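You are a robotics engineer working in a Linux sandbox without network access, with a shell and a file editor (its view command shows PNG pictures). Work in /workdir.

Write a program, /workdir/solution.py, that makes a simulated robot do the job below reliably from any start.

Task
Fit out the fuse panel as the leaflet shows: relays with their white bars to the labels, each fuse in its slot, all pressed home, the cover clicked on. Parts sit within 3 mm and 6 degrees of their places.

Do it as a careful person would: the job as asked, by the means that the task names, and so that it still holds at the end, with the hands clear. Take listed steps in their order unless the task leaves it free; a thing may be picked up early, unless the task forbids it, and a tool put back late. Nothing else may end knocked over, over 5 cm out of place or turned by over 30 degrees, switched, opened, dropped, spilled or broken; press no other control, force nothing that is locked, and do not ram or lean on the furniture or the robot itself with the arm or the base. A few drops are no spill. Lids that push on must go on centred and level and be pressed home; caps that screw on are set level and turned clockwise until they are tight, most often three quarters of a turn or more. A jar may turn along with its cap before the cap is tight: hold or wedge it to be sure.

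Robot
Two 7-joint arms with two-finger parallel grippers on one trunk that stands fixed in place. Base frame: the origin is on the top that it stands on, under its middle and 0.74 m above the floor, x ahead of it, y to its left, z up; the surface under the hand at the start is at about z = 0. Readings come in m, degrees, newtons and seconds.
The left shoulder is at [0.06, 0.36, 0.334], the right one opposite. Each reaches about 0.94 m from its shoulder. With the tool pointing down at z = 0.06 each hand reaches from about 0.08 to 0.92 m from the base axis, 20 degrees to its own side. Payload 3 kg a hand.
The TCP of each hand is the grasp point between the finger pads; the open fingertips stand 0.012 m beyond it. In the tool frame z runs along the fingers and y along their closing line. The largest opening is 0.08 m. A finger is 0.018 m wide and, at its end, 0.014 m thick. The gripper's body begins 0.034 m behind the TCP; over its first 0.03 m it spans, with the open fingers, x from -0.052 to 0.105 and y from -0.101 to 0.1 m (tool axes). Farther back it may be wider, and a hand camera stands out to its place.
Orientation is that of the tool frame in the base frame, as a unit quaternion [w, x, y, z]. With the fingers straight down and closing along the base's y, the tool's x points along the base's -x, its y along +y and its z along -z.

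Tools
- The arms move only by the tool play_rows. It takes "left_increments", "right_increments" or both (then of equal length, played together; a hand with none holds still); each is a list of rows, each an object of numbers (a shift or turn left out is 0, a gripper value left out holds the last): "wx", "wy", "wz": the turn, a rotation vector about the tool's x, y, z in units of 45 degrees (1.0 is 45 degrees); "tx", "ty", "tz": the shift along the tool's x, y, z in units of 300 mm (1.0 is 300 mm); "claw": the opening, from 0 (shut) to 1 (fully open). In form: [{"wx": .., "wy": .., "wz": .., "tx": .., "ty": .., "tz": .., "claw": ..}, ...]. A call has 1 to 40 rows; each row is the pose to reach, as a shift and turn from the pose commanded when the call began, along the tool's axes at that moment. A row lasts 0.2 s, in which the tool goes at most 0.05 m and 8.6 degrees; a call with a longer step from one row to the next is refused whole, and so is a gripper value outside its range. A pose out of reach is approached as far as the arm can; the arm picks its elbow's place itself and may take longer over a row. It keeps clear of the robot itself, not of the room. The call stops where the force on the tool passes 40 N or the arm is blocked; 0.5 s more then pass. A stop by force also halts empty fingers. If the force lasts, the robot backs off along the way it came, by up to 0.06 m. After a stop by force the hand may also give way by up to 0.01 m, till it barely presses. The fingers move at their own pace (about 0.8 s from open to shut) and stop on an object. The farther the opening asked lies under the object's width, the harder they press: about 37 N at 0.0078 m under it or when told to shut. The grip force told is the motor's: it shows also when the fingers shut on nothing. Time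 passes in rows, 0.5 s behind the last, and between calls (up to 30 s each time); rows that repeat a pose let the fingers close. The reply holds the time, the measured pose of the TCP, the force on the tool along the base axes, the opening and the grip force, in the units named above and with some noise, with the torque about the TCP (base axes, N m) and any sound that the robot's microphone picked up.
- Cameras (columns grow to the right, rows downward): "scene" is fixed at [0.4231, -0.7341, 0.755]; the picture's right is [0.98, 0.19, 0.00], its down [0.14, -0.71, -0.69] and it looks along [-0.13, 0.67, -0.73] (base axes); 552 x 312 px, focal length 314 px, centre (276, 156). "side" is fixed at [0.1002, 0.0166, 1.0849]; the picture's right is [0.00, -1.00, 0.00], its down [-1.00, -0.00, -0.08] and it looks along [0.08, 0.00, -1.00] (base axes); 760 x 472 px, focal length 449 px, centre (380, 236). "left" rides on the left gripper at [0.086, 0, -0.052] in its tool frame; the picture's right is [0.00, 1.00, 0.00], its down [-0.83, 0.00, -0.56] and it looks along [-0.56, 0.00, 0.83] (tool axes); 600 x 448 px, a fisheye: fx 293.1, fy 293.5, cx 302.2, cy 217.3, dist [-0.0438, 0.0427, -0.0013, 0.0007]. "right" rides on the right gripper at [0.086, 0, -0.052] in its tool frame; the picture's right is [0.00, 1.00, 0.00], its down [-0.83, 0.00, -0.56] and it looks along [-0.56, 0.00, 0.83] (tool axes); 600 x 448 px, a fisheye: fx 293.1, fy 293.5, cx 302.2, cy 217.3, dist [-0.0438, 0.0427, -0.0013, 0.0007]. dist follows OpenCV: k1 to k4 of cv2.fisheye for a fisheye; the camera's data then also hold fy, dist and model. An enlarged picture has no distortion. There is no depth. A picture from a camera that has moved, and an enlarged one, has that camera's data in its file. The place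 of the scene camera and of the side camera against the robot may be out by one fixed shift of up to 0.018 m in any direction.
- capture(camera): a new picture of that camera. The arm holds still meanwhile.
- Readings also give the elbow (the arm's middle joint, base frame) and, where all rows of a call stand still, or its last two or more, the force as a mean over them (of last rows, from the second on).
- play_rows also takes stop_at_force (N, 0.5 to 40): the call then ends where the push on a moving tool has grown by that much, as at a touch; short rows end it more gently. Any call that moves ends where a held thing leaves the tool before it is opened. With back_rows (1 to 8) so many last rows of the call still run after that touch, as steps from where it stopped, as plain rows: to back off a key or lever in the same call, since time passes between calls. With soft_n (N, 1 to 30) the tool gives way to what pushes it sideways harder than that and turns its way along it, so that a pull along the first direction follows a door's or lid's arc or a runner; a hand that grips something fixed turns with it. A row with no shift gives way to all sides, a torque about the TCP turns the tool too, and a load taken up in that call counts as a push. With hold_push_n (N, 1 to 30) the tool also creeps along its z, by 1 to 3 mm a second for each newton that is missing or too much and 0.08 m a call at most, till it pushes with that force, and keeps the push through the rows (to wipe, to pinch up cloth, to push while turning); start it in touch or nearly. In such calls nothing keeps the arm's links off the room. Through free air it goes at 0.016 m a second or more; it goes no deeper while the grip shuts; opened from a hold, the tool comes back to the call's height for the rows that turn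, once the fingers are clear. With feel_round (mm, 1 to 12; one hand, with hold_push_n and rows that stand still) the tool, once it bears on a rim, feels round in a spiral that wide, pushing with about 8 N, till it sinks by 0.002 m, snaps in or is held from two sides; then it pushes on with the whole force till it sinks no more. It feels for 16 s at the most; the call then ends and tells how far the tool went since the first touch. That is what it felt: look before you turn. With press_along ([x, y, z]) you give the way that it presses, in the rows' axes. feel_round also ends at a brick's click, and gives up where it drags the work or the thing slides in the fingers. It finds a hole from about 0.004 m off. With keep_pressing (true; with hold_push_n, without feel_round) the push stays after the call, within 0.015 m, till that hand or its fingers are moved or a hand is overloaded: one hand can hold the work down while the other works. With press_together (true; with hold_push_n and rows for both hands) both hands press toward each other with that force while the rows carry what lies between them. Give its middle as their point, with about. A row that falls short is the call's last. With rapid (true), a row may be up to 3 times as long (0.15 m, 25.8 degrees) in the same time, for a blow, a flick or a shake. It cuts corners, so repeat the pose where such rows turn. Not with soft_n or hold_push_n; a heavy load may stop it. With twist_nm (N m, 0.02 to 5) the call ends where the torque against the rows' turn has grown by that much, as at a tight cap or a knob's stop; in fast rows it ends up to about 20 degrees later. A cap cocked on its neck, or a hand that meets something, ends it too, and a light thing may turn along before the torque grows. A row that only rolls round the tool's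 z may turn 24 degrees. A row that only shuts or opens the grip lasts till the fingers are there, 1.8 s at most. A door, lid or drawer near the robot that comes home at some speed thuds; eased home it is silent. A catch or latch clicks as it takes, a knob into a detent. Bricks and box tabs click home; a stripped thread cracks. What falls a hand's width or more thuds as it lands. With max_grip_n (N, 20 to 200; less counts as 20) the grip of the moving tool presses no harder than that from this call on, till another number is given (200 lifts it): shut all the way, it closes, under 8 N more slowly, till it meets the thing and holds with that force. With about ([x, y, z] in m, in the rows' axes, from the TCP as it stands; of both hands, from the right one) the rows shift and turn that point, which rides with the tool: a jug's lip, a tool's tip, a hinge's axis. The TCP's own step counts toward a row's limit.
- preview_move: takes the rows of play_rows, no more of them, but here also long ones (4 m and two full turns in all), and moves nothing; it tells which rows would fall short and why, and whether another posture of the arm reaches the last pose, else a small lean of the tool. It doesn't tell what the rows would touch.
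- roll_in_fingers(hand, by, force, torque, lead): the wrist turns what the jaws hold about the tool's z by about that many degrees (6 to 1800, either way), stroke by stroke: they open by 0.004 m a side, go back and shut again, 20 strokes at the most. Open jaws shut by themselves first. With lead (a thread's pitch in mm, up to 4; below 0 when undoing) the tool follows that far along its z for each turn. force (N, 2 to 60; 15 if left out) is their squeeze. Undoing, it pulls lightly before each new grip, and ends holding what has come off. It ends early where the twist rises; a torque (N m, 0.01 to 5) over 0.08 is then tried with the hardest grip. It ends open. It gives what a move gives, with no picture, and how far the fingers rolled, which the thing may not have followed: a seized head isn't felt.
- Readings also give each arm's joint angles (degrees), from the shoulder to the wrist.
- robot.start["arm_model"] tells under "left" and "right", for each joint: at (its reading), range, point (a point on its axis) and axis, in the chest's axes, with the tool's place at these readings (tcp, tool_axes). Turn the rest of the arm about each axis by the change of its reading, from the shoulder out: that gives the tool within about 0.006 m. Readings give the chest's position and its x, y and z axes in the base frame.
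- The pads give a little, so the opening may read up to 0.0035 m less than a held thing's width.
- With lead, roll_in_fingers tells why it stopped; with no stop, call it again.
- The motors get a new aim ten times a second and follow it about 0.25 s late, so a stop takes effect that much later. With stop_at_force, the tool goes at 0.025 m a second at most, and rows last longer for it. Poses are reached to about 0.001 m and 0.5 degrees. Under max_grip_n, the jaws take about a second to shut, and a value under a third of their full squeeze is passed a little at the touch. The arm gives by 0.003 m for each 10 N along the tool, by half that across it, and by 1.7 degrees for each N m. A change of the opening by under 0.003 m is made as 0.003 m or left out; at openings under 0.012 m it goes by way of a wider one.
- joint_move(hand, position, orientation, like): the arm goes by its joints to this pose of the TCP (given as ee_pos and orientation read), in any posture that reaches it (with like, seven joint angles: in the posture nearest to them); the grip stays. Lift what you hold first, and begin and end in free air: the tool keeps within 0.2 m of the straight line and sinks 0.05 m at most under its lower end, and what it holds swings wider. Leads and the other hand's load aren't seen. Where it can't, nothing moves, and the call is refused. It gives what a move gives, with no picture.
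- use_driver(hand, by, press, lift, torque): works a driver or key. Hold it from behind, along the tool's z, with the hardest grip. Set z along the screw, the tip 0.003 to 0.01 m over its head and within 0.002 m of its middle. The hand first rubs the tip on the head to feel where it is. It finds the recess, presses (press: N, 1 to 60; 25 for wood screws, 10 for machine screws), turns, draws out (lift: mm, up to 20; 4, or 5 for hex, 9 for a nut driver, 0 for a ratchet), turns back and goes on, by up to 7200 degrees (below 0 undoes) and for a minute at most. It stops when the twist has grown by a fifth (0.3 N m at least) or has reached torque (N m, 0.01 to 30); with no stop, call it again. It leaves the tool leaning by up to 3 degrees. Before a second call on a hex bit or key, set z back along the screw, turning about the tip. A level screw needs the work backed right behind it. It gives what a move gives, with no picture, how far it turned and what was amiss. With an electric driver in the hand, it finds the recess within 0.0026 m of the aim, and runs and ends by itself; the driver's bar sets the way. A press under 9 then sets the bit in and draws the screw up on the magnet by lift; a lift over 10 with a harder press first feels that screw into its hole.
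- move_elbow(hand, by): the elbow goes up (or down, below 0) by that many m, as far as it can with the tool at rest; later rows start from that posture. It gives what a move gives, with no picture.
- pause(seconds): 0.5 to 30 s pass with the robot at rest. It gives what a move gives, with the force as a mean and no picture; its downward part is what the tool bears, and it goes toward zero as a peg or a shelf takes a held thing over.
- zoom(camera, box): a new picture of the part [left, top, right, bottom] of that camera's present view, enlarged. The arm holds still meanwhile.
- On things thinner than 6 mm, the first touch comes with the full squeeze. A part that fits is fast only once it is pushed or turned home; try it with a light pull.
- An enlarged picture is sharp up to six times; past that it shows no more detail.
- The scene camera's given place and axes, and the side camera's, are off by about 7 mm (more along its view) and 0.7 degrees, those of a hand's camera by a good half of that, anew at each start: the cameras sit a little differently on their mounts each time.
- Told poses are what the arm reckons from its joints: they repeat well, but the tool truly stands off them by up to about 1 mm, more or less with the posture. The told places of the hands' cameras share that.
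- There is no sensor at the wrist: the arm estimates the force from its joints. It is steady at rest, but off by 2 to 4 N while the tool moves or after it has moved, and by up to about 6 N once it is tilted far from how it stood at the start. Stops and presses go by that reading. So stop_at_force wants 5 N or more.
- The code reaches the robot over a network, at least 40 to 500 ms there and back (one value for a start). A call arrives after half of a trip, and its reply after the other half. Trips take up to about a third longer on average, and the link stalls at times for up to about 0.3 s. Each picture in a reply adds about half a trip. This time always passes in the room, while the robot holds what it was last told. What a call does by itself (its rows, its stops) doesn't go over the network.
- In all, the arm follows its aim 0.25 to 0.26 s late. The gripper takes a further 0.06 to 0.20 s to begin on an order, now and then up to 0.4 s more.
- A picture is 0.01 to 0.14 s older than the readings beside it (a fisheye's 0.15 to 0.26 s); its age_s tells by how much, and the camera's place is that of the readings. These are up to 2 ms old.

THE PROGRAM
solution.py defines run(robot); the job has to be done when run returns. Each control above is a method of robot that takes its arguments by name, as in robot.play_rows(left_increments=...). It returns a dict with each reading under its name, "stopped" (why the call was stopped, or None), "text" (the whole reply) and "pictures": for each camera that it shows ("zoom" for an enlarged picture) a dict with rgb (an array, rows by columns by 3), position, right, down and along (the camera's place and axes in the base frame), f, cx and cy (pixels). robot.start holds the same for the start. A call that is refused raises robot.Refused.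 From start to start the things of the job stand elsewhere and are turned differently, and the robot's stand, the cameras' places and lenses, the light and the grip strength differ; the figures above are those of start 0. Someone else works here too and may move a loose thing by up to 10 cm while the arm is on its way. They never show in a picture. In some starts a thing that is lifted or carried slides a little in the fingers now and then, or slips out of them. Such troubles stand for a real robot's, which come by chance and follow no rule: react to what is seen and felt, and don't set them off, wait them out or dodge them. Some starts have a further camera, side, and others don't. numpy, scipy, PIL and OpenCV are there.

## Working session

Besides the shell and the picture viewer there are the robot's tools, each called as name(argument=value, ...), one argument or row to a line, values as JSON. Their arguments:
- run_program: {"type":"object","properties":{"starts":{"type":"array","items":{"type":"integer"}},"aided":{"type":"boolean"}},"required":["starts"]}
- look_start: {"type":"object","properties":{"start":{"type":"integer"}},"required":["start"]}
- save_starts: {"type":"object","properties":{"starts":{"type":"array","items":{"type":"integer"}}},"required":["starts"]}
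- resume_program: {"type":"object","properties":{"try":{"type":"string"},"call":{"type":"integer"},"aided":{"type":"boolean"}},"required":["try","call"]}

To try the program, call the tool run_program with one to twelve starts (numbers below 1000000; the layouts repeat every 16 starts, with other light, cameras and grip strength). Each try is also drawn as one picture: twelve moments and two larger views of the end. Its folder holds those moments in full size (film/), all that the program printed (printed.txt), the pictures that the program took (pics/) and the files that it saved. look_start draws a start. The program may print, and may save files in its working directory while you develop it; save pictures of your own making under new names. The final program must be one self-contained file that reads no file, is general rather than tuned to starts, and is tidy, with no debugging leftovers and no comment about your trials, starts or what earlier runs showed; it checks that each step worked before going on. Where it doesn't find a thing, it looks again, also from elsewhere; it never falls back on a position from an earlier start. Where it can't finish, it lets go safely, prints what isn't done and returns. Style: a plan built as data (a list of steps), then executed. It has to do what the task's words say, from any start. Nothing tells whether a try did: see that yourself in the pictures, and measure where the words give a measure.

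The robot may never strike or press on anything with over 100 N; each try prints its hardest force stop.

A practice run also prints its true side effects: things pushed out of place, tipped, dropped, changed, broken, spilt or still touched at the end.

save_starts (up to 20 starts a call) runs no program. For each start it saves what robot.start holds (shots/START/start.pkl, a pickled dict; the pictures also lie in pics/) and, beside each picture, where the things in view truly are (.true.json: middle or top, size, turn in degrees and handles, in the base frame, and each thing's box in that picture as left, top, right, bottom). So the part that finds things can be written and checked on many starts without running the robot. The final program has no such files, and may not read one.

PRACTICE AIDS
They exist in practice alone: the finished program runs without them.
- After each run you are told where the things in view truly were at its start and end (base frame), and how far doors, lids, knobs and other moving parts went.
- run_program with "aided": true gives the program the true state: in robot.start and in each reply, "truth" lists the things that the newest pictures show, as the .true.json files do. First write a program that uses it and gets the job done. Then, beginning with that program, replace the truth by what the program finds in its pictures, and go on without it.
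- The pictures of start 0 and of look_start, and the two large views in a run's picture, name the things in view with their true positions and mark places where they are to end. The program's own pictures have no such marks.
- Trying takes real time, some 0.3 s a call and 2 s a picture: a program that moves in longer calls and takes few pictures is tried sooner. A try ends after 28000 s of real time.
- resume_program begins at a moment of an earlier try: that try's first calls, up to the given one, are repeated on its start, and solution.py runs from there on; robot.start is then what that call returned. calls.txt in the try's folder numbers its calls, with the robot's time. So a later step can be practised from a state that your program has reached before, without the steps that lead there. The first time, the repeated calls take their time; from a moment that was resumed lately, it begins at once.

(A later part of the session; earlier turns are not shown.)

```bash
cd /workdir && cat src/37_chart.py src/40_rig.py src/45_grasp.py
```

```text
# ---------------------------------------------------------------- charts of the table

CELL = 2 * MM
CHART = np.dstack(np.meshgrid(np.arange(-0.02, 0.70, CELL), np.arange(-0.80, 0.80, CELL), indexing="ij"))


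def tones(rgb):
    """Lightness, warmth and greenness, as logarithms."""
    r, g, b = np.moveaxis(np.log(np.asarray(rgb, np.float32) + 6), -1, 0)
    return np.stack([(r + g + b) / 3, r - b, g - (r + b) / 2], -1)


def chart_of(view, z):
    """The picture laid on the level z: its tones against the table's, and how well each cell is seen."""
    points = np.dstack([CHART, np.full(CHART.shape[:2], z)])
    pixels = view.pixels(points)
    rgb = sample(cv2.GaussianBlur(view.rgb.astype(np.float32), (0, 0), 0.7), pixels)
    steepness = (view.eye[2] - z) / norm(points - view.eye)
    seen = view.shows(pixels) & (steepness > 0.55)
    seen[seen] = ~hidden(grown(view.hand_boxes, 3 * MM), view.eye, points[seen])
    chart = tones(rgb)
    return chart - np.median(chart[seen & (steepness > 0.7)], 0), seen * steepness ** 8


def mosaic(views, z):
    charts, weights = zip(*(chart_of(view, z) for view in views))
    weights = np.array(weights)[..., None] ** 3
    return ((np.array(charts) * weights).sum(0) / (weights.sum(0) + 1e-12)).astype(np.float32)


def ramp(values, low, high):
    return np.clip((values - low) / (high - low), 0, 1).astype(np.float32)


def rectangles(marked, length, width, z, count=1):
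    """The poses at which a rectangle covers the most marked cells and has the fewest round it."""
    marked = cv2.resize(marked, None, fx=0.5, fy=0.5, interpolation=cv2.INTER_AREA)
    steps = np.arange(-36, 37) * 2 * CELL
    around = np.stack(np.meshgrid(steps, steps, [0], indexing="ij"), -1)[:, :, 0]
    yaws, scores = np.arange(-90, 90, 3), []
    for yaw in yaws:
        out = (np.abs(around @ turn("z", yaw)[:3, :2]) - [length / 2, width / 2]).max(-1)
        inside = ramp(out, CELL, -CELL)
        band = ramp(out, 16 * MM, 14 * MM) - inside
        scores.append(cv2.filter2D(marked, -1, inside / inside.sum() - band / band.sum()))
    best, which, found = np.max(scores, 0), np.argmax(scores, 0), []
    places = CHART[::2, ::2] + CELL / 2
    for _ in range(count):
        cell = np.unravel_index(best.argmax(), best.shape)
        if best[cell] > 0.4:
            found.append(shift(*places[cell], z) @ turn("z", yaws[which[cell]]))
        best[norm(places - places[cell]) < 0.9 * width] = 0
    return found


def grey_rectangles(views):
    """Where the panel and its cover may be."""
    _, warmth, green = np.moveaxis(mosaic(views, 0.033), -1, 0)
    return rectangles(ramp(warmth, -0.1, -0.22) * ramp(green, 0.2, 0.1), 0.204, 0.12, 0, count=3)


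def wooden_rectangles(views):
    light, warmth, _ = np.moveaxis(mosaic(views, HOLDER_TOP), -1, 0)
    return rectangles(ramp(light + 2 * warmth, 0.2, 0.42) * (warmth > -0.1), 0.186, 0.176, HOLDER_TOP)


def tray_boxes(views):
    trays = rectangles(ramp(mosaic(views, 0.02)[..., 2], 0.1, 0.2), 0.125, 0.125, 0)
    return [b for tray in trays for b in placed(tray, TRAY_BOXES)]


def leaflet_boxes(views):
    """A leaning box for each sheet of paper that stands at the far side of the table."""
    light, warmth, _ = np.moveaxis(mosaic(views, 0), -1, 0)
    paper = ndimage.binary_opening((warmth < -0.12) & (light > 0.3) & (CHART[..., 0] > 0.42), np.ones((3, 3)))
    labels, count = ndimage.label(paper)
    boxes = []
    for sheet in (labels == k + 1 for k in range(count)):
        if sheet.any(0).sum() * CELL < 0.12:
            continue
        foot = CHART[sheet.argmax(0), np.arange(sheet.shape[1])][sheet.any(0)]
        slopes = np.tan(np.radians(np.arange(-25, 25, 0.25)))
        offsets = foot[:, 0] - np.outer(slopes, foot[:, 1])
        nearest = np.percentile(offsets, 15, axis=1)
        on_line = np.abs(offsets - nearest[:, None] - MM) < 2.5 * MM
        k = on_line.sum(1).argmax()
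        T = shift(nearest[k]) @ turn("z", -np.degrees(np.arctan(slopes[k])))
        along = foot[on_line[k], 1] / MM / np.cos(np.arctan(slopes[k]))
        boxes.append(box((0, 120), (along.min() - 12, along.max() + 12), (-10, 305), T @ turn("y", LEAFLET_LEAN)))
    return boxes


def oddness(views, known, top=None):
    """How unlike the bare table, or the bare top of a box, each cell looks, where no known box hides it."""
    level = 0 if top is None else corners(top)[:, 2].max()
    points = np.dstack([CHART, np.full(CHART.shape[:2], level + 8 * MM)])
    total, weight = 0, 1e-4
    for view in views:
        chart, seen = chart_of(view, level + 8 * MM)
        seen[seen > 0] *= ~hidden(grown(known, 3 * MM), view.eye, points[seen > 0])
        if top is not None:
            seen *= distance_to([top], points - [0, 0, 12 * MM]) < -3 * MM
            chart = (chart - np.median(chart[seen > 0], 0)) * (seen > 0)[..., None] if seen.any() else chart
        shade = ndimage.zoom(ndimage.median_filter(chart[::8, ::8, 0], 9), 8, order=1)
        odd = np.maximum.reduce([ramp(np.abs(chart[..., 1]), 0.12, 0.3), ramp(np.abs(chart[..., 2]), 0.05, 0.12),
                                 ramp(chart[..., 0] - shade, 0.35, 0.6)])
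        total, weight = total + odd * seen ** 2, weight + seen ** 2
    return (total / weight).astype(np.float32)


def odd_spots(odd):
    """Places where a part may lie, the likeliest first, and boxes round what is too large to be one."""
    large, _ = ndimage.label(ndimage.binary_opening(odd > 0.5, np.ones((23, 23))))
    clutter = [box(*(np.array([CHART[cells][0, 0], CHART[cells][-1, -1]]).T / MM), (0, 130))
               for cells in ndimage.find_objects(large)]
    blurred = cv2.GaussianBlur(odd, (0, 0), 4) * (large == 0)
    merit = blurred - cv2.GaussianBlur(odd, (0, 0), 16)
    peaks = (merit == ndimage.maximum_filter(merit, 13)) & (merit > 0.2)
    return CHART[peaks][np.argsort(-merit[peaks])], clutter


# ---------------------------------------------------------------- moving and looking

class Rig:
    """The robot with what it was last told and read, and ways for its arms round the obstacles."""

    def __init__(self, robot, obstacles):
        self.robot, self.obstacles = robot, obstacles
        self.read = dict(robot.start)
        chest = np.array(self.read["chest position"])
        self.arm = {h: Arm(robot.start["arm_model"][h], chest) for h in HANDS}
        self.lens = {h: robot.start["pictures"][h] for h in HANDS}
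        self.aim = {h: self.pose(h) for h in HANDS}
        self.camera_fix = {h: np.eye(4) for h in HANDS}
        self.load = {h: np.zeros((0, 4)) for h in HANDS}
        self.snaps = 0
        self.random = np.random.default_rng(1)

    def call(self, name, **arguments):
        try:
            reply = getattr(self.robot, name)(**arguments)
        except self.robot.Refused as refusal:
            raise Trouble(f"{name} was refused: {refusal}") from None
        self.read.update(reply)
        self.snaps += any(sound in reply["text"] for sound in ("snap", "click"))
        return reply

    def pose(self, hand):
        T = shift(*self.read[hand + "_ee_pos"])
        T[:3, :3] = Rotation.from_quat(np.roll(self.read[hand + "_orientation"], -1)).as_matrix()
        return T

    def joints(self, hand):
        return np.radians(self.read[hand + "_joint angles"])

    def opening(self, hand):
        return self.read[hand + "_opening"]

    def force(self, hand):
        return np.array(self.read[hand + "_ft_force"])

    def rows(self, hand, goal, step, opening=None, hold=0):
        way = untwist(inv(self.aim[hand]) @ goal)
        count = int(max(1, np.ceil(norm(way[:3]) / step), np.ceil(np.degrees(norm(way[3:])) / 7)))
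        count = min(count, 40 - hold)
        units = way / ([0.3] * 3 + [np.pi / 4] * 3)
        claw = {} if opening is None else {"claw": float(opening / FULL_OPENING)}
        return [{**dict(zip(("tx", "ty", "tz", "wx", "wy", "wz"), (units * min(1, k / count)).tolist())), **claw}
                for k in range(1, count + hold + 1)]

    def slide(self, hand, goal, step=0.03, opening=None, hold=0, **options):
        """Move the tool along a straight line."""
        start = self.aim[hand]
        reply = self.call("play_rows", **{hand + "_increments": self.rows(hand, goal, step, opening, hold)},
                          **options)
        self.aim[hand] = goal.copy()
        if reply["stopped"] and "on the row's line" in reply["text"]:
            way = untwist(inv(start) @ goal)
            done = untwist(inv(start) @ self.pose(hand))[:3] @ way[:3] / max(way[:3] @ way[:3], 1e-12)
            self.aim[hand] = start @ twist(way * np.clip(done, 0, 1))
        elif reply["stopped"] or "short" in reply["text"]:
            self.aim[hand] = self.pose(hand)
        return reply

    def grip(self, hand, opening):
        self.slide(hand, self.aim[hand], opening=opening)
        return self.opening(hand)

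    def balls(self, hand, q):
        """Balls round the arm, the hand and its load."""
        links, T = self.arm[hand].balls(q)
        reach = self.opening(hand) / 2 + 0.012
        tips = [(0, side * reach, z, 0.017) for side in (-1, 1) for z in (0.002, -0.022)]
        own = np.vstack([PALM_BALLS, tips, self.load[hand]])
        radii = np.broadcast_to(own[:, 3:], (len(q), len(own), 1))
        return np.concatenate([links, np.concatenate([apply(T, own[:, :3]), radii], 2)], 1), T

    def room(self, hand, q, with_other=True):
        """How far the arm keeps from the table, the things, itself and the other arm."""
        balls, _ = self.balls(hand, q)
        moving = balls[:, ELBOW:]
        things = np.minimum(distance_to(self.obstacles(), moving[..., :3]), moving[..., 2]) - moving[..., 3]
        room = np.minimum(things.min(1), ball_gap(balls[:, :UPPER_ARM + 1], balls[:, WRIST:]) + 0.01)
        other, _ = self.balls(OTHER[hand], self.joints(OTHER[hand])[None])
        room = np.minimum(room, ball_gap(moving, other[:, :UPPER_ARM]))
        return np.minimum(room, ball_gap(moving, other[:, UPPER_ARM:]) - 0.01) if with_other else room

    def postures(self, hand, poses):
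        """Postures for the first pose from which the tool can go on through the others.

        Gives (cost, postures along the poses), the cheapest first.
        """
        arm, now = self.arm[hand], self.joints(hand)
        q, good = arm.solve(poses[-1], np.vstack([now, arm.seeds]))
        path = [q[good]]
        for pose in poses[-2::-1]:
            if not len(path[0]):
                return []
            q, good = arm.solve(pose, path[0], 25)
            good &= np.abs(q - path[0]).max(1) < 1.2
            path = [p[good] for p in [q] + path]
        if not len(path[0]):
            return []
        cost, good = 0.15 * np.abs(path[0] - now).max(1), True
        for q in path:
            balls, _ = self.balls(hand, q)
            links = balls[:, ELBOW:PALM]
            room = np.minimum((distance_to(self.obstacles(), links[..., :3]) - links[..., 3]).min(1),
                              ball_gap(balls[:, :UPPER_ARM + 1], balls[:, WRIST:]))
            low = np.maximum(0, 0.5 - balls[:, ELBOW, 2]) * 4 + np.maximum(0, 0.2 - balls[:, WRIST, 2]) * 10
            cost = cost + (arm.strain(q) + low + np.maximum(0, 1 - room / 0.04) ** 2) / len(path)
            good = good & (room > 0.003)
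        return [(cost[k], np.array([q[k] for q in path])) for k in np.argsort(cost) if good[k]]

    def effort(self, hand, poses):
        """The cost of the best posture for these poses; infinite where the hand can't get to the first."""
        options = self.postures(hand, poses)
        if not options or self.room(hand, options[0][1][:1], with_other=False)[0] < 0.005:
            return np.inf
        return options[0][0]

    def route(self, hand, goal):
        """Postures that lead to the goal posture: a tree grows from either end until they meet."""
        arm, ends = self.arm[hand], np.array([self.joints(hand), goal])
        rooms, places = self.room(hand, ends), arm.chain(ends)[2][:, :3, 3]

        def free(a, b):
            share = np.linspace(0, 1, int(np.abs(b - a).max() / 0.07) + 4)
            q = a + np.outer(share, b - a)
            tcp = arm.chain(q)[2][:, :3, 3]
            if (norm(tcp - tcp[0] - np.outer(share, tcp[-1] - tcp[0])).max() > 0.15
                    or tcp[:, 2].min() < min(tcp[0, 2], tcp[-1, 2]) - 0.035):
                return False
            needed = np.minimum(0.025, (rooms + 0.1 * norm(tcp[:, None] - places)).min(1)) - 0.003
            return (self.room(hand, q) >= needed).all()

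        def shortened(path):
            if len(path) < 2:
                return []
            k = next(k for k in range(len(path) - 1, 0, -1) if k == 1 or free(path[0], path[k]))
            return [path[k]] + shortened(path[k:])

        if free(*ends):
            return [goal]
        trees = [[ends[0]]], [[ends[1]]]
        for k in range(700):
            target = self.random.normal(ends[0] + self.random.uniform() * (ends[1] - ends[0]), 0.15 + k / 700)
            branch = min(trees[k % 2], key=lambda path: norm(path[-1] - target))
            way = np.clip(target, arm.low + 0.12, arm.high - 0.12) - branch[-1]
            q = branch[-1] + way * min(1, self.random.uniform(0.2, 1.6) / norm(way))
            if free(branch[-1], q):
                trees[k % 2].append(branch + [q])
                other = min(trees[1 - k % 2], key=lambda path: norm(path[-1] - q))
                if free(q, other[-1]):
                    path = branch + [q] + other[::-1]
                    return shortened(path[::-1] if k % 2 else path)
        return None

    def joint_move(self, hand, T, q):
        quaternion = np.roll(Rotation.from_matrix(T[:3, :3]).as_quat(), 1)
        reply = self.call("joint_move", hand=hand, position=T[:3, 3].tolist(), orientation=quaternion.tolist(),
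                          like=np.degrees(q).tolist())
        self.aim[hand] = self.pose(hand) if reply["stopped"] else T.copy()
        return reply

    def travel(self, hand, poses, make_room=True):
        """Go to the first of the poses, in a posture that also suits the others."""
        options = self.postures(hand, poses)
        for attempt, (_, path) in enumerate(options[:12:2]):
            crowded = (self.room(hand, path) < np.minimum(0.03, self.room(hand, path, False))).any()
            if make_room and (crowded or attempt):
                self.park(OTHER[hand])
            way = self.route(hand, path[0])
            if way is None:
                continue
            stops = list(self.arm[hand].chain(np.array(way))[2][:-1]) + [poses[0]]
            try:
                if not any(self.joint_move(hand, T, q)["stopped"] for T, q in zip(stops, way)):
                    return
            except Trouble:
                continue
            raise Trouble(f"the {hand} arm was stopped on its way")
        raise Trouble(f"no way for the {hand} arm")

    def park(self, hand):
        home = tool_down((0.33, 0.56 * SIDE[hand], 0.36), 135 * SIDE[hand])
        if norm(self.aim[hand][:3, 3] - home[:3, 3]) > 0.02:
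            self.travel(hand, [home], make_room=False)

    def hand_boxes(self):
        return [b for h in HANDS for b in placed(self.pose(h), hand_boxes(self.opening(h)))]

    def camera(self, hand):
        return View(self.lens[hand], self.pose(hand) @ CAMERA_MOUNT @ self.camera_fix[hand])

    def look(self, hand, target=None, radius=None):
        """A picture from the hand's camera: all of it, or enlarged round a ball."""
        if target is None:
            data = self.call("capture", camera=hand)["pictures"][hand]
        else:
            whole = self.camera(hand)
            reach = whole.data["f"] * radius / norm(target - whole.eye)
            size = np.array(whole.rgb.shape[1::-1])
            middle = np.clip(whole.pixels(target), 10, size - 10)
            edges = np.r_[np.maximum(middle - reach, 0), np.minimum(middle + reach, size)]
            data = self.call("zoom", camera=hand, box=np.round(edges).astype(int).tolist())["pictures"]["zoom"]
        told = shift(*data["position"])
        told[:3, :3] = Rotation.from_matrix(np.array([data["right"], data["down"], data["along"]]).T).as_matrix()
        view = View(data, told @ self.camera_fix[hand])
        view.hand, view.told, view.tool, view.hand_boxes = hand, told, self.pose(hand), self.hand_boxes()
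        return view


def looking_at(target, yaw, tilt, distance):
    """The tool's pose that has the target in the middle of the picture."""
    camera = tool_down((0, 0, 0), yaw, tilt) @ CAMERA_MOUNT
    return tool_down(target - camera[:3, 2] * distance - camera[:3, 3], yaw, tilt)


# ---------------------------------------------------------------- ways to take a part

Grasp = namedtuple("Grasp", "cost tool opening width")
PASSING_OFFSET = 10.25 * MM
FLOOR_GAP = 1.5 * MM
LAYING_TILTS = range(-45, 46, 3)


def clearance(tools, opening, boxes, floor):
    """How far the hand keeps from the boxes at each of the tool's poses; the fingers may come near the floor."""
    place = tools[0, :3, 3]
    higher = [b for b in near(boxes, place, 0.09) if corners(b)[:, 2].max() > floor + FLOOR_GAP]
    fingers = distance_to(higher, apply(tools, finger_points(opening))).min(1)
    middles = apply(tools, PALM_BALLS[:, :3])
    palm = (np.minimum(distance_to(near(boxes, place, 0.25), middles), middles[..., 2]) - PALM_BALLS[:, 3]).min(1)
    return np.minimum(fingers, palm - 2 * MM)


def laying_tilts(kind, held):
    """Tilts of the tool as (how upright the held part is then, tilt), the flattest first."""
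    return sorted((round(kind.uprightness(tool_down((0, 0, 0), 0, tilt) @ held)), tilt) for tilt in LAYING_TILTS)


def grasps(part, boxes, to_pass):
    """Grasps on a resting part that keep clear of the boxes, the best first.

    To be passed on, a part is taken across its width near the legs, with the camera on their side.
    """
    T, kind = part.pose, part.kind
    if to_pass and kind.uprightness(T) > 10:
        return []
    points = apply(T, kind.corners)
    floor, top = points[:, 2].min(), apply(T, corners(kind.body))[:, 2].max()
    heights = {max(floor + FLOOR_GAP, top - depth * MM) for depth in ((17,) if to_pass else (17, 8))}
    tilts = (0, -10) if to_pass else (0, 12, -12, 25, -25, 38, -38)
    found = []
    for (closing, along), side in itertools.product(itertools.permutations({0, 1, 2} - {np.abs(T[2, :3]).argmax()}),
                                                    (1, -1)):
        if to_pass and (along != 2 or side > 0):
            continue
        offsets = [PASSING_OFFSET] if to_pass else np.array([0, -6, 6, -11, 11] if along == 2 else [0, -3, 3]) * MM
        yaw = heading(side * T[:3, along])
        awkward = {tilt: abs(tilt) / 40 + laying_tilts(kind, inv(tool_down((0, 0, 0), yaw, tilt)) @ T)[0][0] / 12
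                   for tilt in tilts}
        ways = list(itertools.product(tilts, offsets, heights))
        effort = np.array([awkward[tilt] + (not to_pass) * abs(offset) / 0.02 + (height - min(heights)) / 0.03
                           for tilt, offset, height in ways]) + 0.5 * (closing == 2)
        for skew in (0,) if to_pass else (0, 15, -15, 30, -30):
            frame = shift(*T[:2, 3]) @ turn("z", yaw + skew)
            across = apply(inv(frame), points)[:, 1]
            width, middle = np.ptp(across), (across.max() + across.min()) / 2
            tools = np.array([frame @ tool_down((offset, middle, height + FINGERTIP * np.cos(np.radians(tilt))
                                                 + PAD_HALF * np.sin(np.radians(abs(tilt)))), 0, tilt)
                              for tilt, offset, height in ways])
            for gaps in np.array([(5, 5), (3, 3), (1.5, 5), (5, 1.5), (1.5, 1.5)]) * MM:
                moved = tools @ shift(y=(gaps[0] - gaps[1]) / 2)
                room = clearance(moved, width + gaps.sum(), boxes, floor)
                costs = (effort + abs(skew) / 15 + 3 * np.exp(-np.maximum(room, 0) / (1.5 * MM))
                         + 2 * np.exp(-gaps / MM).sum())
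                found += [Grasp(costs[k], moved[k], width + gaps.sum(), width) for k in np.flatnonzero(room > 0.8 * MM)]
    return sorted(found, key=lambda grasp: grasp.cost)


def head_grasp(held, depth=13 * MM):
    """The receiver's tool in the frame of a part that the other hand holds at pose `held`."""
    return tool_down((0, 0, depth), 90 * round(heading(held[2, :2]) / 90))
```

```bash
cd /workdir && cat src/50_scene.py
```

```text
# ---------------------------------------------------------------- finding the things

FAR_SIDE = [box((0, 900), (-900, 900), (0, 130)), box((570, 900), (-900, 900), (0, 280))]
OVERVIEWS = [[(0.36, y) for y in (0.40, 0.13, -0.40, -0.13)],
             [(0.25, 0.27), (0.42, 0.0), (0.42, 0.45), (0.25, -0.27), (0.42, -0.5)],
             [(0.42, 0.27), (0.22, 0.1), (0.42, -0.27), (0.22, -0.1)]]
OUTLOOKS = [(180, 34), (180, 12), (90, 15), (-90, 15), (0, 20), (135, 25), (-135, 25), (45, 20), (-45, 20)]


class Scene:
    """What is known of the things on the table, and the looking that keeps it up to date."""

    def __init__(self, robot):
        self.rig = Rig(robot, self.boxes)
        self.panel = self.holder = self.cover = None
        self.surroundings, self.clutter = FAR_SIDE, []
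        self.loose, self.seated = [], []
        self.overviews_taken = 0

    def boxes(self, without=None):
        boxes = ROBOT_POST + ARM_FEET + self.surroundings + self.clutter
        for T, own in ((self.panel, PANEL_BOXES), (self.holder, HOLDER.boxes), (self.cover, COVER_BOXES)):
            boxes = boxes + (placed(T, own) if T is not None and own is not without else [])
        return boxes + [b for part in self.loose + self.seated if part is not without for b in part.boxes()]

    def blockers(self, view, without=None):
        return grown(view.hand_boxes, 1.5 * MM) + grown(self.boxes(without), -0.5 * MM)

    def overviews(self):
        """Whole pictures from above, each time from other places."""
        views = []
        for x, y in OVERVIEWS[self.overviews_taken % len(OVERVIEWS)]:
            hand = "left" if y >= 0 else "right"
            self.rig.park(OTHER[hand])
            try:
                self.rig.travel(hand, [looking_at(np.array([x, y, 0]), 180, 34, 0.43)])
            except Trouble as trouble:
                print("No overview from here:", trouble)
                continue
            views.append(self.rig.look(hand))
        self.overviews_taken += 1
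        if not views:
            raise Trouble("no overview could be taken")
        return views

    def sees(self, hand, target, radius):
        """Whether the hand's camera has a steep and open view of the place."""
        camera = self.rig.camera(hand)
        way = camera.eye - target
        if not 0.15 < norm(way) < 0.55 or way[2] < 0.82 * norm(way):
            return False
        around = target + grid(0.7 * radius, 0.7 * radius)
        other = self.rig.balls(OTHER[hand], self.rig.joints(OTHER[hand])[None])[0][0]
        blockers = self.rig.hand_boxes() + [(shift(*ball[:3]), np.full(3, ball[3])) for ball in other[UPPER_ARM:PALM]]
        return camera.shows(camera.pixels(around), 12).all() and not hidden(blockers, camera.eye, around).any()

    def close_ups(self, target, radius, distance=0.36):
        """Enlarged pictures of a place, one after another, from ever other sides."""
        hands = sorted(HANDS, key=lambda hand: -SIDE[hand] * target[1])
        for hand in hands:
            if self.sees(hand, target, radius):
                yield self.rig.look(hand, target, radius)
                break
        for yaw, tilt in OUTLOOKS:
            pose = looking_at(target, yaw, tilt, distance)
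            for hand in hands:
                if norm(self.rig.camera(hand).eye - (pose @ CAMERA_MOUNT)[:3, 3]) < 0.08:
                    break
                if self.rig.effort(hand, [pose]) < 1.3:
                    try:
                        self.rig.travel(hand, [pose])
                    except Trouble:
                        continue
                    yield self.rig.look(hand, target, radius)
                    break

    def find_the_panel(self, views):
        guesses = [raised(T, PANEL_TOP) @ turn("z", yaw) for T in grey_rectangles(views) for yaw in (90, -90)]
        light = mosaic(views, PANEL_TOP)[..., 0]

        def label_contrast(T):
            lines = apply(T, [[(x, y, 0) for y in np.linspace(-0.08, 0.08, 30)] for x in (-0.046, -0.02)])
            values = sample(light, (lines[..., 1::-1] - CHART[0, 0, ::-1]) / CELL)
            return np.median(values[0] - values[1])

        for T in sorted(guesses, key=label_contrast, reverse=True)[:2]:
            for view in itertools.islice(self.close_ups(T[:3, 3], 0.13), 2):
                share, pose = find_panel(view, PANEL, T, 18 * MM, view.hand_boxes)
                if share > 0.8:
                    return pose
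        raise Trouble("the panel was not found")

    def calibrate(self, panel):
        """Look at the panel from all round with each hand, and work out how the cameras sit."""
        seen = []
        for hand in HANDS:
            self.rig.park(OTHER[hand])
            for yaws in ((180, 150, -150), (90, 120), (0, 45), (-90, -120)):
                poses = (looking_at(panel[:3, 3], yaw * SIDE[hand], tilt, 0.25) for yaw in yaws for tilt in (5, 30))
                pose = next((pose for pose in poses if self.rig.effort(hand, [pose]) < 1.3), None)
                if pose is None:
                    continue
                try:
                    self.rig.travel(hand, [pose])
                except Trouble:
                    continue
                view = self.rig.look(hand, panel[:3, 3], 0.115)
                share, found = find_panel(view, PANEL, panel, 20 * MM, view.hand_boxes)
                if share > 0.8:
                    seen.append((hand, view.told, inv(view.camera) @ found))
            if sum(h == hand for h, _, _ in seen) < 2:
                raise Trouble(f"the {hand} camera has too few views of the panel")

        def unpack(v):
            level = shift(v[0], v[1], PANEL_TOP) @ turn("z", np.degrees(v[2]))
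            return level, dict(zip(HANDS, v[3:15].reshape(2, 6))), dict(zip(HANDS, v[15:].reshape(2, 3)))

        def misses(v):
            level, fixes, offsets = unpack(v)
            views = [untwist(inv(shift(*offsets[h]) @ level) @ told @ twist(fixes[h]) @ found) for h, told, found in seen]
            return np.r_[np.ravel(views / np.repeat([0.5 * MM, 0.003], 3)),
                         v[3:15] / np.tile(np.repeat([5 * MM, 0.008], 3), 2), v[15:] / (0.7 * MM)]

        guess = np.r_[panel[:2, 3], np.radians(heading(panel[:3, 0])), np.zeros(18)]
        self.panel, fixes, _ = unpack(least_squares(misses, guess, loss="soft_l1", x_scale=MM).x)
        self.rig.camera_fix = {hand: twist(fixes[hand]) for hand in HANDS}

    def find_flat(self, shape, guesses, yaws, needed):
        """The level pose of the holder or the cover, near one of the guesses."""
        for T in guesses:
            for view in itertools.islice(self.close_ups(T[:3, 3], 0.14), 3):
                poses = [T @ turn("z", yaw + more) for yaw in yaws for more in np.arange(-6, 6.1, 1.5)]
                share, pose = match(view, shape, poses, grid(16 * MM, 2 * MM),
                                    [5 * MM, 5 * MM, MM, 0.2, 0.2, 3], view.hand_boxes)
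                DEBUG("flat", view, (share, untwist(inv(T) @ pose)), shape, pose, view.hand_boxes)
                if share > needed:
                    return levelled(pose, T[2, 3])
        return None

    def find_the_holder(self, views):
        pose = self.find_flat(HOLDER, wooden_rectangles(views), (0, 90, 180, 270), 0.6)
        if pose is None and self.holder is None:
            raise Trouble("the holder was not found")
        self.holder = self.holder if pose is None else pose

    def find_the_cover(self, views):
        guesses = [raised(T, COVER_TOP) for T in grey_rectangles(views) if norm(T[:2, 3] - self.panel[:2, 3]) > 0.06]
        self.cover = self.find_flat(COVER, guesses, (0,), 0.5)
        if self.cover is None:
            raise Trouble("the cover was not found")

    def survey(self):
        """Find the panel, calibrate the cameras on it, and find the other large things."""
        views = self.overviews()
        if self.panel is None:
            self.calibrate(self.find_the_panel(views))
            for view in views:
                view.camera = view.told @ self.rig.camera_fix[view.hand]
        self.find_the_holder(views)
        self.find_the_cover(views)
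        self.surroundings = leaflet_boxes(views) + tray_boxes(views)
        return views

    def tops(self):
        """The boxes on which a part may lie, other than the table."""
        things = ((self.holder, HOLDER.boxes), (self.panel, PANEL_BOXES), (self.cover, COVER_BOXES))
        return [placed(T, boxes)[0] for T, boxes in things if T is not None]

    def level_at(self, place):
        """The height of what a part would lie on at this place."""
        return max([middle[2, 3] + half[2] for middle, half in self.tops()
                    if distance_to([(middle, half)], np.r_[place[:2], middle[2, 3]]) < 0], default=0.0)

    def identify(self, view, place, kinds, reach):
        """The part that lies within reach of this place, if one is seen."""
        level, fits = self.level_at(place), []
        blockers = near(self.blockers(view), np.r_[place[:2], level], 0.06) + view.hand_boxes
        for rests in (slice(0, 1), slice(1, None)):
            for kind in kinds:
                poses = [kind.resting(place, level, turn("z", yaw) @ rest)
                         for rest in kind.rests[rests] for yaw in range(0, 360, 6)]
                fits.append((*match(view, kind.shape, poses, grid(reach, MM), None, blockers), kind))
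            share, pose, kind = max(fits, key=lambda fit: fit[0])
            if share > 0.78:
                break
        DEBUG("identify", view, ([(round(f[0], 2), f[2].name) for f in fits], pose[:3, 3].round(3).tolist(), colour_of(view, kind, pose, blockers)), kind, pose, blockers)
        return Part(kind, pose, colour_of(view, kind, pose, blockers)) if share > 0.55 else None

    def examine(self, place, kinds):
        """Look closely at a place, from other sides too while it isn't clear, and list the part that lies there."""
        middle = np.r_[place[:2], self.level_at(place) + 8 * MM]
        for k, view in enumerate(itertools.islice(self.close_ups(middle, 0.048), 4)):
            part = self.identify(view, place, kinds, 17 * MM)
            if part is None and (k or not hidden(self.boxes(), view.eye, middle + grid(0.02, 0.02)).any()):
                return
            if part is not None and part.colour is not None:
                if all(norm(part.pose[:3, 3] - other.pose[:3, 3]) > 12 * MM for other in self.loose + self.seated):
                    self.loose.append(part)
                return

    def stock(self):
        return Counter((part.kind, part.colour) for part in self.loose + self.seated)

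    def missing(self):
        return list(WANTED - self.stock())

    def examine_all(self, places):
        for place in places:
            kinds = [kind for kind in (FUSE, RELAY) if any(kind is wanted for wanted, _ in self.missing())]
            if kinds and all(distance_to(part.boxes(), np.r_[place, part.pose[2, 3]]) > 5 * MM for part in self.loose):
                self.examine(place, kinds)

    def find_parts(self, views):
        """Examine the odd spots, on the table first, until all the parts are listed."""
        surplus = self.stock() - WANTED
        self.loose = [part for part in self.loose if (part.kind, part.colour) not in surplus]
        self.clutter = []
        places, self.clutter = odd_spots(oddness(views, self.boxes()))
        count = len(self.missing())
        self.examine_all(sorted(places[:count], key=lambda place: place[1]))
        self.examine_all(places[count:count + 2])
        for top in self.tops():
            if self.missing():
                self.examine_all(odd_spots(oddness(views, self.boxes(), top))[0][:8])
        self.examine_all(places[count + 2:count + 14])

    # ---- close looks from where a hand is

    def look_again(self, hand, part):
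        """Bring a resting part's pose up to date; tells whether it was seen where it should be."""
        view = self.rig.look(hand, apply(part.pose, [0, 0, -5 * MM]), 0.036)
        blockers = self.blockers(view, part)
        share, pose = match(view, part.kind.shape, [spun(part.pose, yaw) for yaw in range(-9, 10, 3)],
                            grid(6 * MM, 0.6 * MM), None, blockers)
        DEBUG("hover", view, (share, untwist(inv(part.pose) @ pose)), part.kind, pose, blockers)
        if share < 0.5 or colour_of(view, part.kind, pose, blockers) not in (None, part.colour):
            return False
        part.pose = spun(shift(*(pose - part.pose)[:2, 3]) @ part.pose, heading((pose @ inv(part.pose))[:3, 0]))
        return True

    def part_in_hand(self, hand, kind, held):
        """A held part's pose in the tool frame; it may have slid along the pads and turned between them."""
        view = self.rig.look(hand, apply(self.rig.pose(hand) @ held, [0, 0, -6 * MM]), 0.034)
        tool, blockers = view.tool, grown(view.hand_boxes, 0.5 * MM)
        hinge = np.abs(held[1, :3]) > 0.7
        spread = np.r_[np.where(hinge, MM, 3 * MM), np.where(hinge, 6, 1)]
        fits = []
        for reach, angle in ((3 * MM, 6), (12 * MM, 51)):
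            poses = [tool @ spun(held, pitch, "y") for pitch in np.arange(-angle, angle + 1, 3)]
            fits.append(match(view, kind.shape, poses, grid(reach, 0.5 * MM, tool[:3, 0], tool[:3, 2]), spread, blockers))
            share, pose = max(fits, key=lambda fit: fit[0])
            DEBUG("in_hand", view, (share, untwist(inv(held) @ inv(tool) @ pose)), kind, pose, blockers)
            if share > 0.75:
                break
        if share < 0.5:
            raise Trouble(f"the {kind.name} can't be made out in the {hand} hand")
        return inv(tool) @ pose

    def part_on_offer(self, hand, kind, pose):
        """The pose of the part that the other hand holds out, and by how much it is rolled against `pose`."""
        view = self.rig.look(hand, apply(pose, [0, 0, -3 * MM]), 0.032)
        right, down, along = view.camera[:3, :3].T
        blockers, fits = grown(view.hand_boxes, MM), []
        for roll in (turn("z", yaw) for yaw in ((0,) if kind is FUSE else (0, 90, 180, 270))):
            poses = [shift(*along * depth * MM) @ pose @ roll for depth in (-3, -1, 1, 3)]
            fits.append((*match(view, kind.shape, poses, grid(5 * MM, 0.5 * MM, right, down),
                                [2 * MM] * 3 + [1.5] * 3, blockers), roll))
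        share, found, roll = max(fits, key=lambda fit: fit[0])
        DEBUG("taker", view, ([f[0] for f in fits], untwist(inv(pose @ roll) @ found)), kind, found, blockers)
        if share < 0.55:
            raise Trouble(f"the {hand} hand can't make out the {kind.name}")
        return found, roll

    def slot_seen(self, hand, slot, carried):
        """A slot's pose as this hand's camera has it, looking past the carried boxes."""
        view = self.rig.look(hand, (self.panel @ slot)[:3, 3], 0.062)
        parts = [part.boxes()[0] for part in self.seated + self.loose]
        blockers = grown(view.hand_boxes + placed(view.tool, carried) + parts, 1.5 * MM)
        share, panel = find_panel(view, PANEL, self.panel, 4 * MM, blockers)
        DEBUG("panel", view, (share, untwist(inv(self.panel @ slot) @ panel @ slot)), PANEL, panel, blockers)
        if share < 0.6:
            raise Trouble("the slot can't be made out")
        return panel @ slot

    def height_in_slot(self, view, kind, slot):
        """How far a part stands above its seat in this slot; None if no such part is seen there."""
        seat = self.panel @ slot @ kind.seat
        blockers = [b for b in self.blockers(view) if norm(b[0][:3, 3] - seat[:3, 3]) > 0.02]
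        poses = [raised(seat, height) for height in np.arange(-2, 12) * MM]
        share, pose = match(view, kind.shape, poses, grid(2 * MM, 0.5 * MM), [MM, MM, 3 * MM, 1, 1, 1], blockers)
        DEBUG("in_slot", view, (share, untwist(inv(seat) @ pose)), kind, pose, blockers)
        return pose[2, 3] - seat[2, 3] if share > 0.5 else None

    def cover_seen(self, hand, T, reach):
        """The pose of the resting cover, if it is seen near T."""
        view = self.rig.look(hand)
        share, pose = match(view, COVER, [spun(T, yaw) for yaw in np.arange(-4, 4.1, 1)], grid(reach, MM),
                            [5 * MM, 5 * MM, 2 * MM, 0.5, 0.5, 3], grown(view.hand_boxes, MM))
        DEBUG("cover", view, (share, untwist(inv(T) @ pose)), COVER, pose, grown(view.hand_boxes, MM))
        return pose if share > 0.5 else None

    def cover_over_panel(self, hand, held):
        """The held cover's pose in the tool frame, and the panel's pose as seen through it."""
        view = self.rig.look(hand)
        tool, blockers = view.tool, grown(view.hand_boxes, MM)
        poses = [tool @ turn("y", pitch) @ held for pitch in np.arange(-15, 15.1, 1.5)]
        share, cover = match(view, COVER, poses, grid(9 * MM, 0.6 * MM, tool[:3, 0], tool[:3, 2]),
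                             [3 * MM, MM, 3 * MM, 1, 3, 1], blockers)
        DEBUG("cover_held", view, (share, untwist(inv(held) @ inv(tool) @ cover)), COVER, cover, blockers)
        if share < 0.45:
            raise Trouble("the cover can't be made out in the hand")
        blockers += grown(placed(cover, COVER.boxes[1:]), MM)
        share, panel = find_panel(view, FULL_PANEL, self.panel, 4 * MM, blockers)
        DEBUG("cover_panel", view, (share, untwist(inv(self.panel) @ panel)), FULL_PANEL, panel, blockers)
        return inv(tool) @ cover, panel if share > 0.45 else self.panel
```

```bash
cd /workdir && sed -n 1,260p src/60_job.py
```

```text
# ---------------------------------------------------------------- doing the job

HOLDER_SPOTS = [(x * MM, y * MM, 0) for y in (0, 56, -56) for x in (12, -55)]
HANDLE_GRIPS = [(cost, tool_down((0, 0, height * MM), yaw, tilt)) for yaw in (0, 180)
                for cost, tilt, height in ((0, 15, 15.5), (0.15, 0, 14), (0.3, 30, 16.5), (0.5, -15, 15.5))]
HANDLE_WIDTH = 16 * MM
COVER_BALLS = np.array([(x, y, -21, 26) for x in np.linspace(-82, 82, 5) for y in (-40, 0, 40)]) * MM
NUDGES = np.array([(0, 0, 0), (0, 0, 0), (0, 1, 0), (0, -1, 0), (1, 0, 0), (-1, 0, 0)]) * 0.8 * MM
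HOVER = 0.095
TOUCH = 7
Hold = namedtuple("Hold", "hand part pose by_head")


class Job:
    """The steps of the job. Each may be called again after it has raised Trouble."""

    def __init__(self, robot):
        self.scene = Scene(robot)
        self.rig = self.scene.rig
        self.hold = None
        self.meeting = None
        self.troubles_with_hold = 0

    # ---- looking round

    def draw_back(self):
        for hand in HANDS:
            x, _, z = self.rig.aim[hand][:3, 3]
            self.rig.slide(hand, raised(self.rig.aim[hand], max(0.36 - z, 0)), 0.045)
            self.rig.slide(hand, shift(min(0.42 - x, 0)) @ self.rig.aim[hand], 0.045)

    def survey(self):
        self.scene.find_parts(self.scene.survey())

    def find_all_parts(self):
        if self.scene.missing():
            views = self.scene.overviews()
            self.scene.find_the_holder(views)
            self.scene.find_parts(views)
        if self.scene.missing():
            raise Trouble("not found: " + ", ".join(f"a {colour} {kind.name}" for kind, colour in self.scene.missing()))

    # ---- holding

    def take_hold(self, hold):
        """Note what is held (a part of None is the cover), so that the arm's ways leave room for it."""
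        self.hold = hold
        self.rig.load = {hand: np.zeros((0, 4)) for hand in HANDS}
        if hold is not None:
            balls = COVER_BALLS if hold.part is None else np.array([[0, 0, -5 * MM, 25 * MM]])
            self.rig.load[hold.hand] = np.c_[apply(hold.pose, balls[:, :3]), balls[:, 3]]

    def check_hold(self):
        hand, part = self.hold.hand, self.hold.part
        if self.rig.opening(hand) < 4 * MM:
            self.take_hold(None)
            raise Trouble(f"{part or 'the cover'} is not in the {hand} hand")

    def carry(self, poses):
        self.check_hold()
        self.rig.travel(self.hold.hand, poses)
        self.check_hold()

    def measure_hold(self):
        hand, part, held, _ = self.hold
        self.check_hold()
        self.take_hold(self.hold._replace(pose=self.scene.part_in_hand(hand, part.kind, held)))
        return self.hold.pose

    def let_go(self):
        hand = self.hold.hand
        self.rig.grip(hand, self.rig.opening(hand) + 9 * MM)
        self.take_hold(None)

    def reach_down(self, hand, tool):
        """Lower the tool gently; tells whether it got there without meeting anything."""
        self.rig.slide(hand, raised(tool, max(0.066 - tool[2, 3] + FINGERTIP, 0.02)), 0.02)
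        self.rig.slide(hand, tool, 0.005, hold=1, stop_at_force=TOUCH)
        return self.rig.pose(hand)[2, 3] < tool[2, 3] + 2.5 * MM

    # ---- choosing a hand and a grasp

    def seats(self, kind, slot, held):
        """The tool's poses that have a part, held at `held`, home in its slot."""
        return [self.scene.panel @ slot @ kind.seat @ way @ inv(held) for way in kind.turns]

    def best_seat(self, hand, kind, slot, held):
        """The cost and index of the easiest of those poses; the camera should look over empty slots."""
        costs = []
        for tool in self.seats(kind, slot, held):
            behind = apply(tool, [23 * MM, 0, 13 * MM])
            taken = any(norm(part.pose[:3, 3] - behind) < 10 * MM for part in self.scene.seated)
            costs.append(self.rig.effort(hand, [raised(tool, 0.075), tool]) + 0.4 * taken)
        return min(costs), int(np.argmin(costs))

    def way_to_pass(self, part, slot):
        """The cost, hand and grasp for taking a part straight to the other hand, if that is easy enough."""
        ways = []
        for grasp in grasps(part, self.scene.boxes(part), True)[:1]:
            held = inv(head_grasp(inv(grasp.tool) @ part.pose))
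            for hand in HANDS:
                cost = grasp.cost + part.setbacks[hand, True]
                cost += self.rig.effort(hand, [raised(grasp.tool, HOVER), grasp.tool])
                if grasp.cost < 1.2 and cost < 3:
                    ways.append((cost + self.best_seat(OTHER[hand], part.kind, slot, held)[0], hand, grasp))
        return min((way for way in ways if way[0] < 3.5), key=lambda way: way[0], default=None)

    def way_to_lift(self, part):
        """The cost, hand and grasp for taking a part up anyhow."""
        ways, tried = [], []
        doubt = MM * sum(part.setbacks[hand, False] for hand in HANDS)
        boxes = self.scene.boxes(part)
        for grasp in grasps(part, grown(boxes, min(doubt, 1.4 * MM)), False) or grasps(part, boxes, False):
            if len(tried) > 14 or any(grasp.cost > way[0] for way in ways):
                break
            if not any(np.allclose(grasp.tool[:3, :3], other, atol=0.01) for other in tried):
                tried.append(grasp.tool[:3, :3])
                ways += [(grasp.cost + self.rig.effort(hand, [raised(grasp.tool, HOVER), grasp.tool])
                          + part.setbacks[hand, False], hand, grasp) for hand in HANDS]
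        return min((way for way in ways if np.isfinite(way[0])), key=lambda way: way[0], default=None)

    # ---- picking up and laying down

    def pick(self, part, hand, grasp, to_pass):
        rig, scene = self.rig, self.scene
        part.setbacks[hand, to_pass] += 1
        rig.travel(hand, [raised(grasp.tool, HOVER), grasp.tool])
        rig.grip(hand, grasp.opening)
        in_part = inv(part.pose) @ grasp.tool
        if not scene.look_again(hand, part):
            scene.loose.remove(part)
            scene.examine(part.pose[:2, 3], [part.kind])
            raise Trouble(f"{part} isn't where it was")
        tool, floor = part.pose @ in_part, apply(part.pose, part.kind.corners)[:, 2].min()
        for other in scene.loose:
            if other is not part and clearance(tool[None], grasp.opening, other.boxes(), floor)[0] < 5 * MM:
                scene.look_again(hand, other)
        if clearance(tool[None], grasp.opening, scene.boxes(part), floor)[0] < 0:
            raise Trouble(f"{part} lies nearer to its neighbours than it seemed")
        try:
            if not self.reach_down(hand, tool):
                raise Trouble(f"the fingers met something beside {part}")
            scene.loose.remove(part)
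            rig.grip(hand, 0)
            DEBUG("picked", None, (hand, rig.opening(hand), grasp.width))
            held = inv(rig.pose(hand)) @ part.pose
            across = apply(held, part.kind.corners)[:, 1]
            self.take_hold(Hold(hand, part, shift(y=-(across.max() + across.min()) / 2) @ held, False))
            self.troubles_with_hold = 0
        finally:
            rig.slide(hand, raised(tool, HOVER), 0.015)
        self.check_hold()
        part.setbacks[hand, to_pass] -= 1

    def laying_pose(self):
        """A free place on the holder, and the tool's pose that has the held part lying there."""
        hand, part, held, _ = self.hold
        opening = self.rig.opening(hand) + 9 * MM
        spots = [spot for spot in apply(self.scene.holder, HOLDER_SPOTS)
                 if all(norm(other.pose[:2, 3] - spot[:2]) > 0.052 for other in self.scene.loose)]
        for (_, tilt), spot, yaw in itertools.product(laying_tilts(part.kind, held)[:12], spots,
                                                      (90 * SIDE[hand], -90 * SIDE[hand], 180)):
            R = tool_down((0, 0, 0), 0, tilt) @ rotation_of(held)
            tool = part.kind.resting(spot, HOLDER_TOP, spun(R, yaw - heading(-R[:3, 2]))) @ inv(held)
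            tool = raised(tool, max(0.3 * MM, HOLDER_TOP + MM - apply(tool, finger_points(opening))[:, 2].min()))
            if (clearance(tool[None], opening, self.scene.boxes(), HOLDER_TOP)[0] > 3 * MM
                    and self.rig.effort(hand, [raised(tool, HOVER), tool]) < 2):
                return spot, tool
        raise Trouble("there is no room on the holder")

    def lay_down(self):
        """Lay the held part on the holder, on its side."""
        rig, scene = self.rig, self.scene
        hand, part, _, _ = self.hold
        spot, tool = self.laying_pose()
        self.carry([raised(tool, HOVER), tool])
        try:
            rig.slide(hand, raised(tool, 0.025), 0.02)
            rig.slide(hand, tool, 0.003, hold=1, stop_at_force=TOUCH)
            self.check_hold()
            self.let_go()
        finally:
            rig.slide(hand, raised(tool, HOVER), 0.02)
        found = scene.identify(rig.look(hand, spot, 0.045), spot, [part.kind], 14 * MM)
        if found is None:
            raise Trouble(f"{part} isn't seen where it was laid")
        part.pose, part.setbacks = found.pose, Counter()
        scene.loose.append(part)

    def move_to_holder(self, part):
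        """Lay a part on the holder; where it can't be taken, the nearest other part goes there first."""
        others = sorted(self.scene.loose, key=lambda other: norm(other.pose[:3, 3] - part.pose[:3, 3]))
        for other in others[:3]:
            way = self.way_to_lift(other) if norm(other.pose[:3, 3] - part.pose[:3, 3]) < 0.07 else None
            if way is not None:
                DEBUG("restage", None, (str(other), way[1], way[0], way[2].cost))
                self.pick(other, *way[1:], to_pass=False)
                return self.lay_down()
        raise Trouble(f"{part} can't be taken")

    def clear_the_panels_edge(self):
        """Move the parts that the filled panel would be in the way of."""
        self.find_all_parts()
        full = placed(self.scene.panel, FULL_PANEL.boxes)
        for part in list(self.scene.loose):
            boxes = self.scene.boxes(part)
            if near(full, part.pose[:3, 3], 0.12) and not any(g.cost < 1.2 for g in grasps(part, boxes + full, True)):
                now, later = (min([g.cost for g in grasps(part, b, False)], default=9) for b in (boxes, boxes + full))
                if later > max(now + 0.3, 1.2):
                    self.move_to_holder(part)

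    def fetch(self, kind, colour, slot):
        """Take up a part so that it can be passed on."""
        for _ in range(4):
            self.find_all_parts()
            parts = [part for part in self.scene.loose if part.kind is kind and part.colour == colour]
            ways = [(*way, part) for part in parts for way in [self.way_to_pass(part, slot)] if way]
            if ways:
                cost, hand, grasp, part = min(ways, key=lambda way: way[0])
                DEBUG("direct", None, (str(part), hand, cost, grasp.cost))
                return self.pick(part, hand, grasp, to_pass=True)
            self.move_to_holder(min(parts, key=lambda part: sum(part.setbacks.values())))
        raise Trouble(f"no {colour} {kind.name} lies so that it can be passed on")

    # ---- passing from hand to hand

    def meeting_place(self):
        """Where the hands meet: low over the holder if they can, else near it."""
        if self.meeting is None:
            x, y = self.scene.holder[:2, 3]
            places = [np.array([px, py, 0.135]) for px in (x + 0.02, x + 0.07) for py in (y, y - 0.05, y + 0.05, y / 2, 0)]
            self.meeting = min(places, key=lambda place: 2 * norm(place[:2] - [x, y]) + sum(
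                self.rig.effort(hand, [pose @ shift(z=-0.08), pose])
                for hand in HANDS for pose in [tool_down(place, 90 * SIDE[hand], -45)]))
        return self.meeting

    def pass_over(self):
        """The other hand takes the part by its head."""
        rig = self.rig
        giver, part, held, _ = self.hold
        taker, kind, width = OTHER[giver], part.kind, 2 * part.kind.half[0]
        offer = tool_down(self.meeting_place(), 90 * SIDE[taker], -45) @ inv(head_grasp(held)) @ inv(held)
        self.carry([offer @ shift(z=-0.09), offer])
        rig.slide(giver, offer)
        held = self.measure_hold()
        fingers = apply(inv(held), finger_points(rig.opening(giver)))
        beside = np.abs(fingers @ head_grasp(held)[:3, 0]) < 13 * MM
        tips = max([*fingers[beside, 2] + 2.3 * MM, -2 * MM])
        if tips > kind.half[2] - 6 * MM or abs(rig.opening(giver) - width) > 3 * MM:
            self.lay_down()
            raise Trouble(f"{part} sat badly in the {giver} hand")
        grasp = head_grasp(held, tips + FINGERTIP)
        tool = rig.pose(giver) @ held @ grasp
        rig.grip(taker, width + 13 * MM)
        rig.travel(taker, [tool @ shift(z=-0.07), tool], make_room=False)
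        try:
            rig.slide(taker, tool @ shift(z=-0.03), 0.02, hold=1)
            self.check_hold()
            pose, roll = self.scene.part_on_offer(taker, kind, tool @ inv(grasp))
            grasp = inv(roll) @ grasp
```

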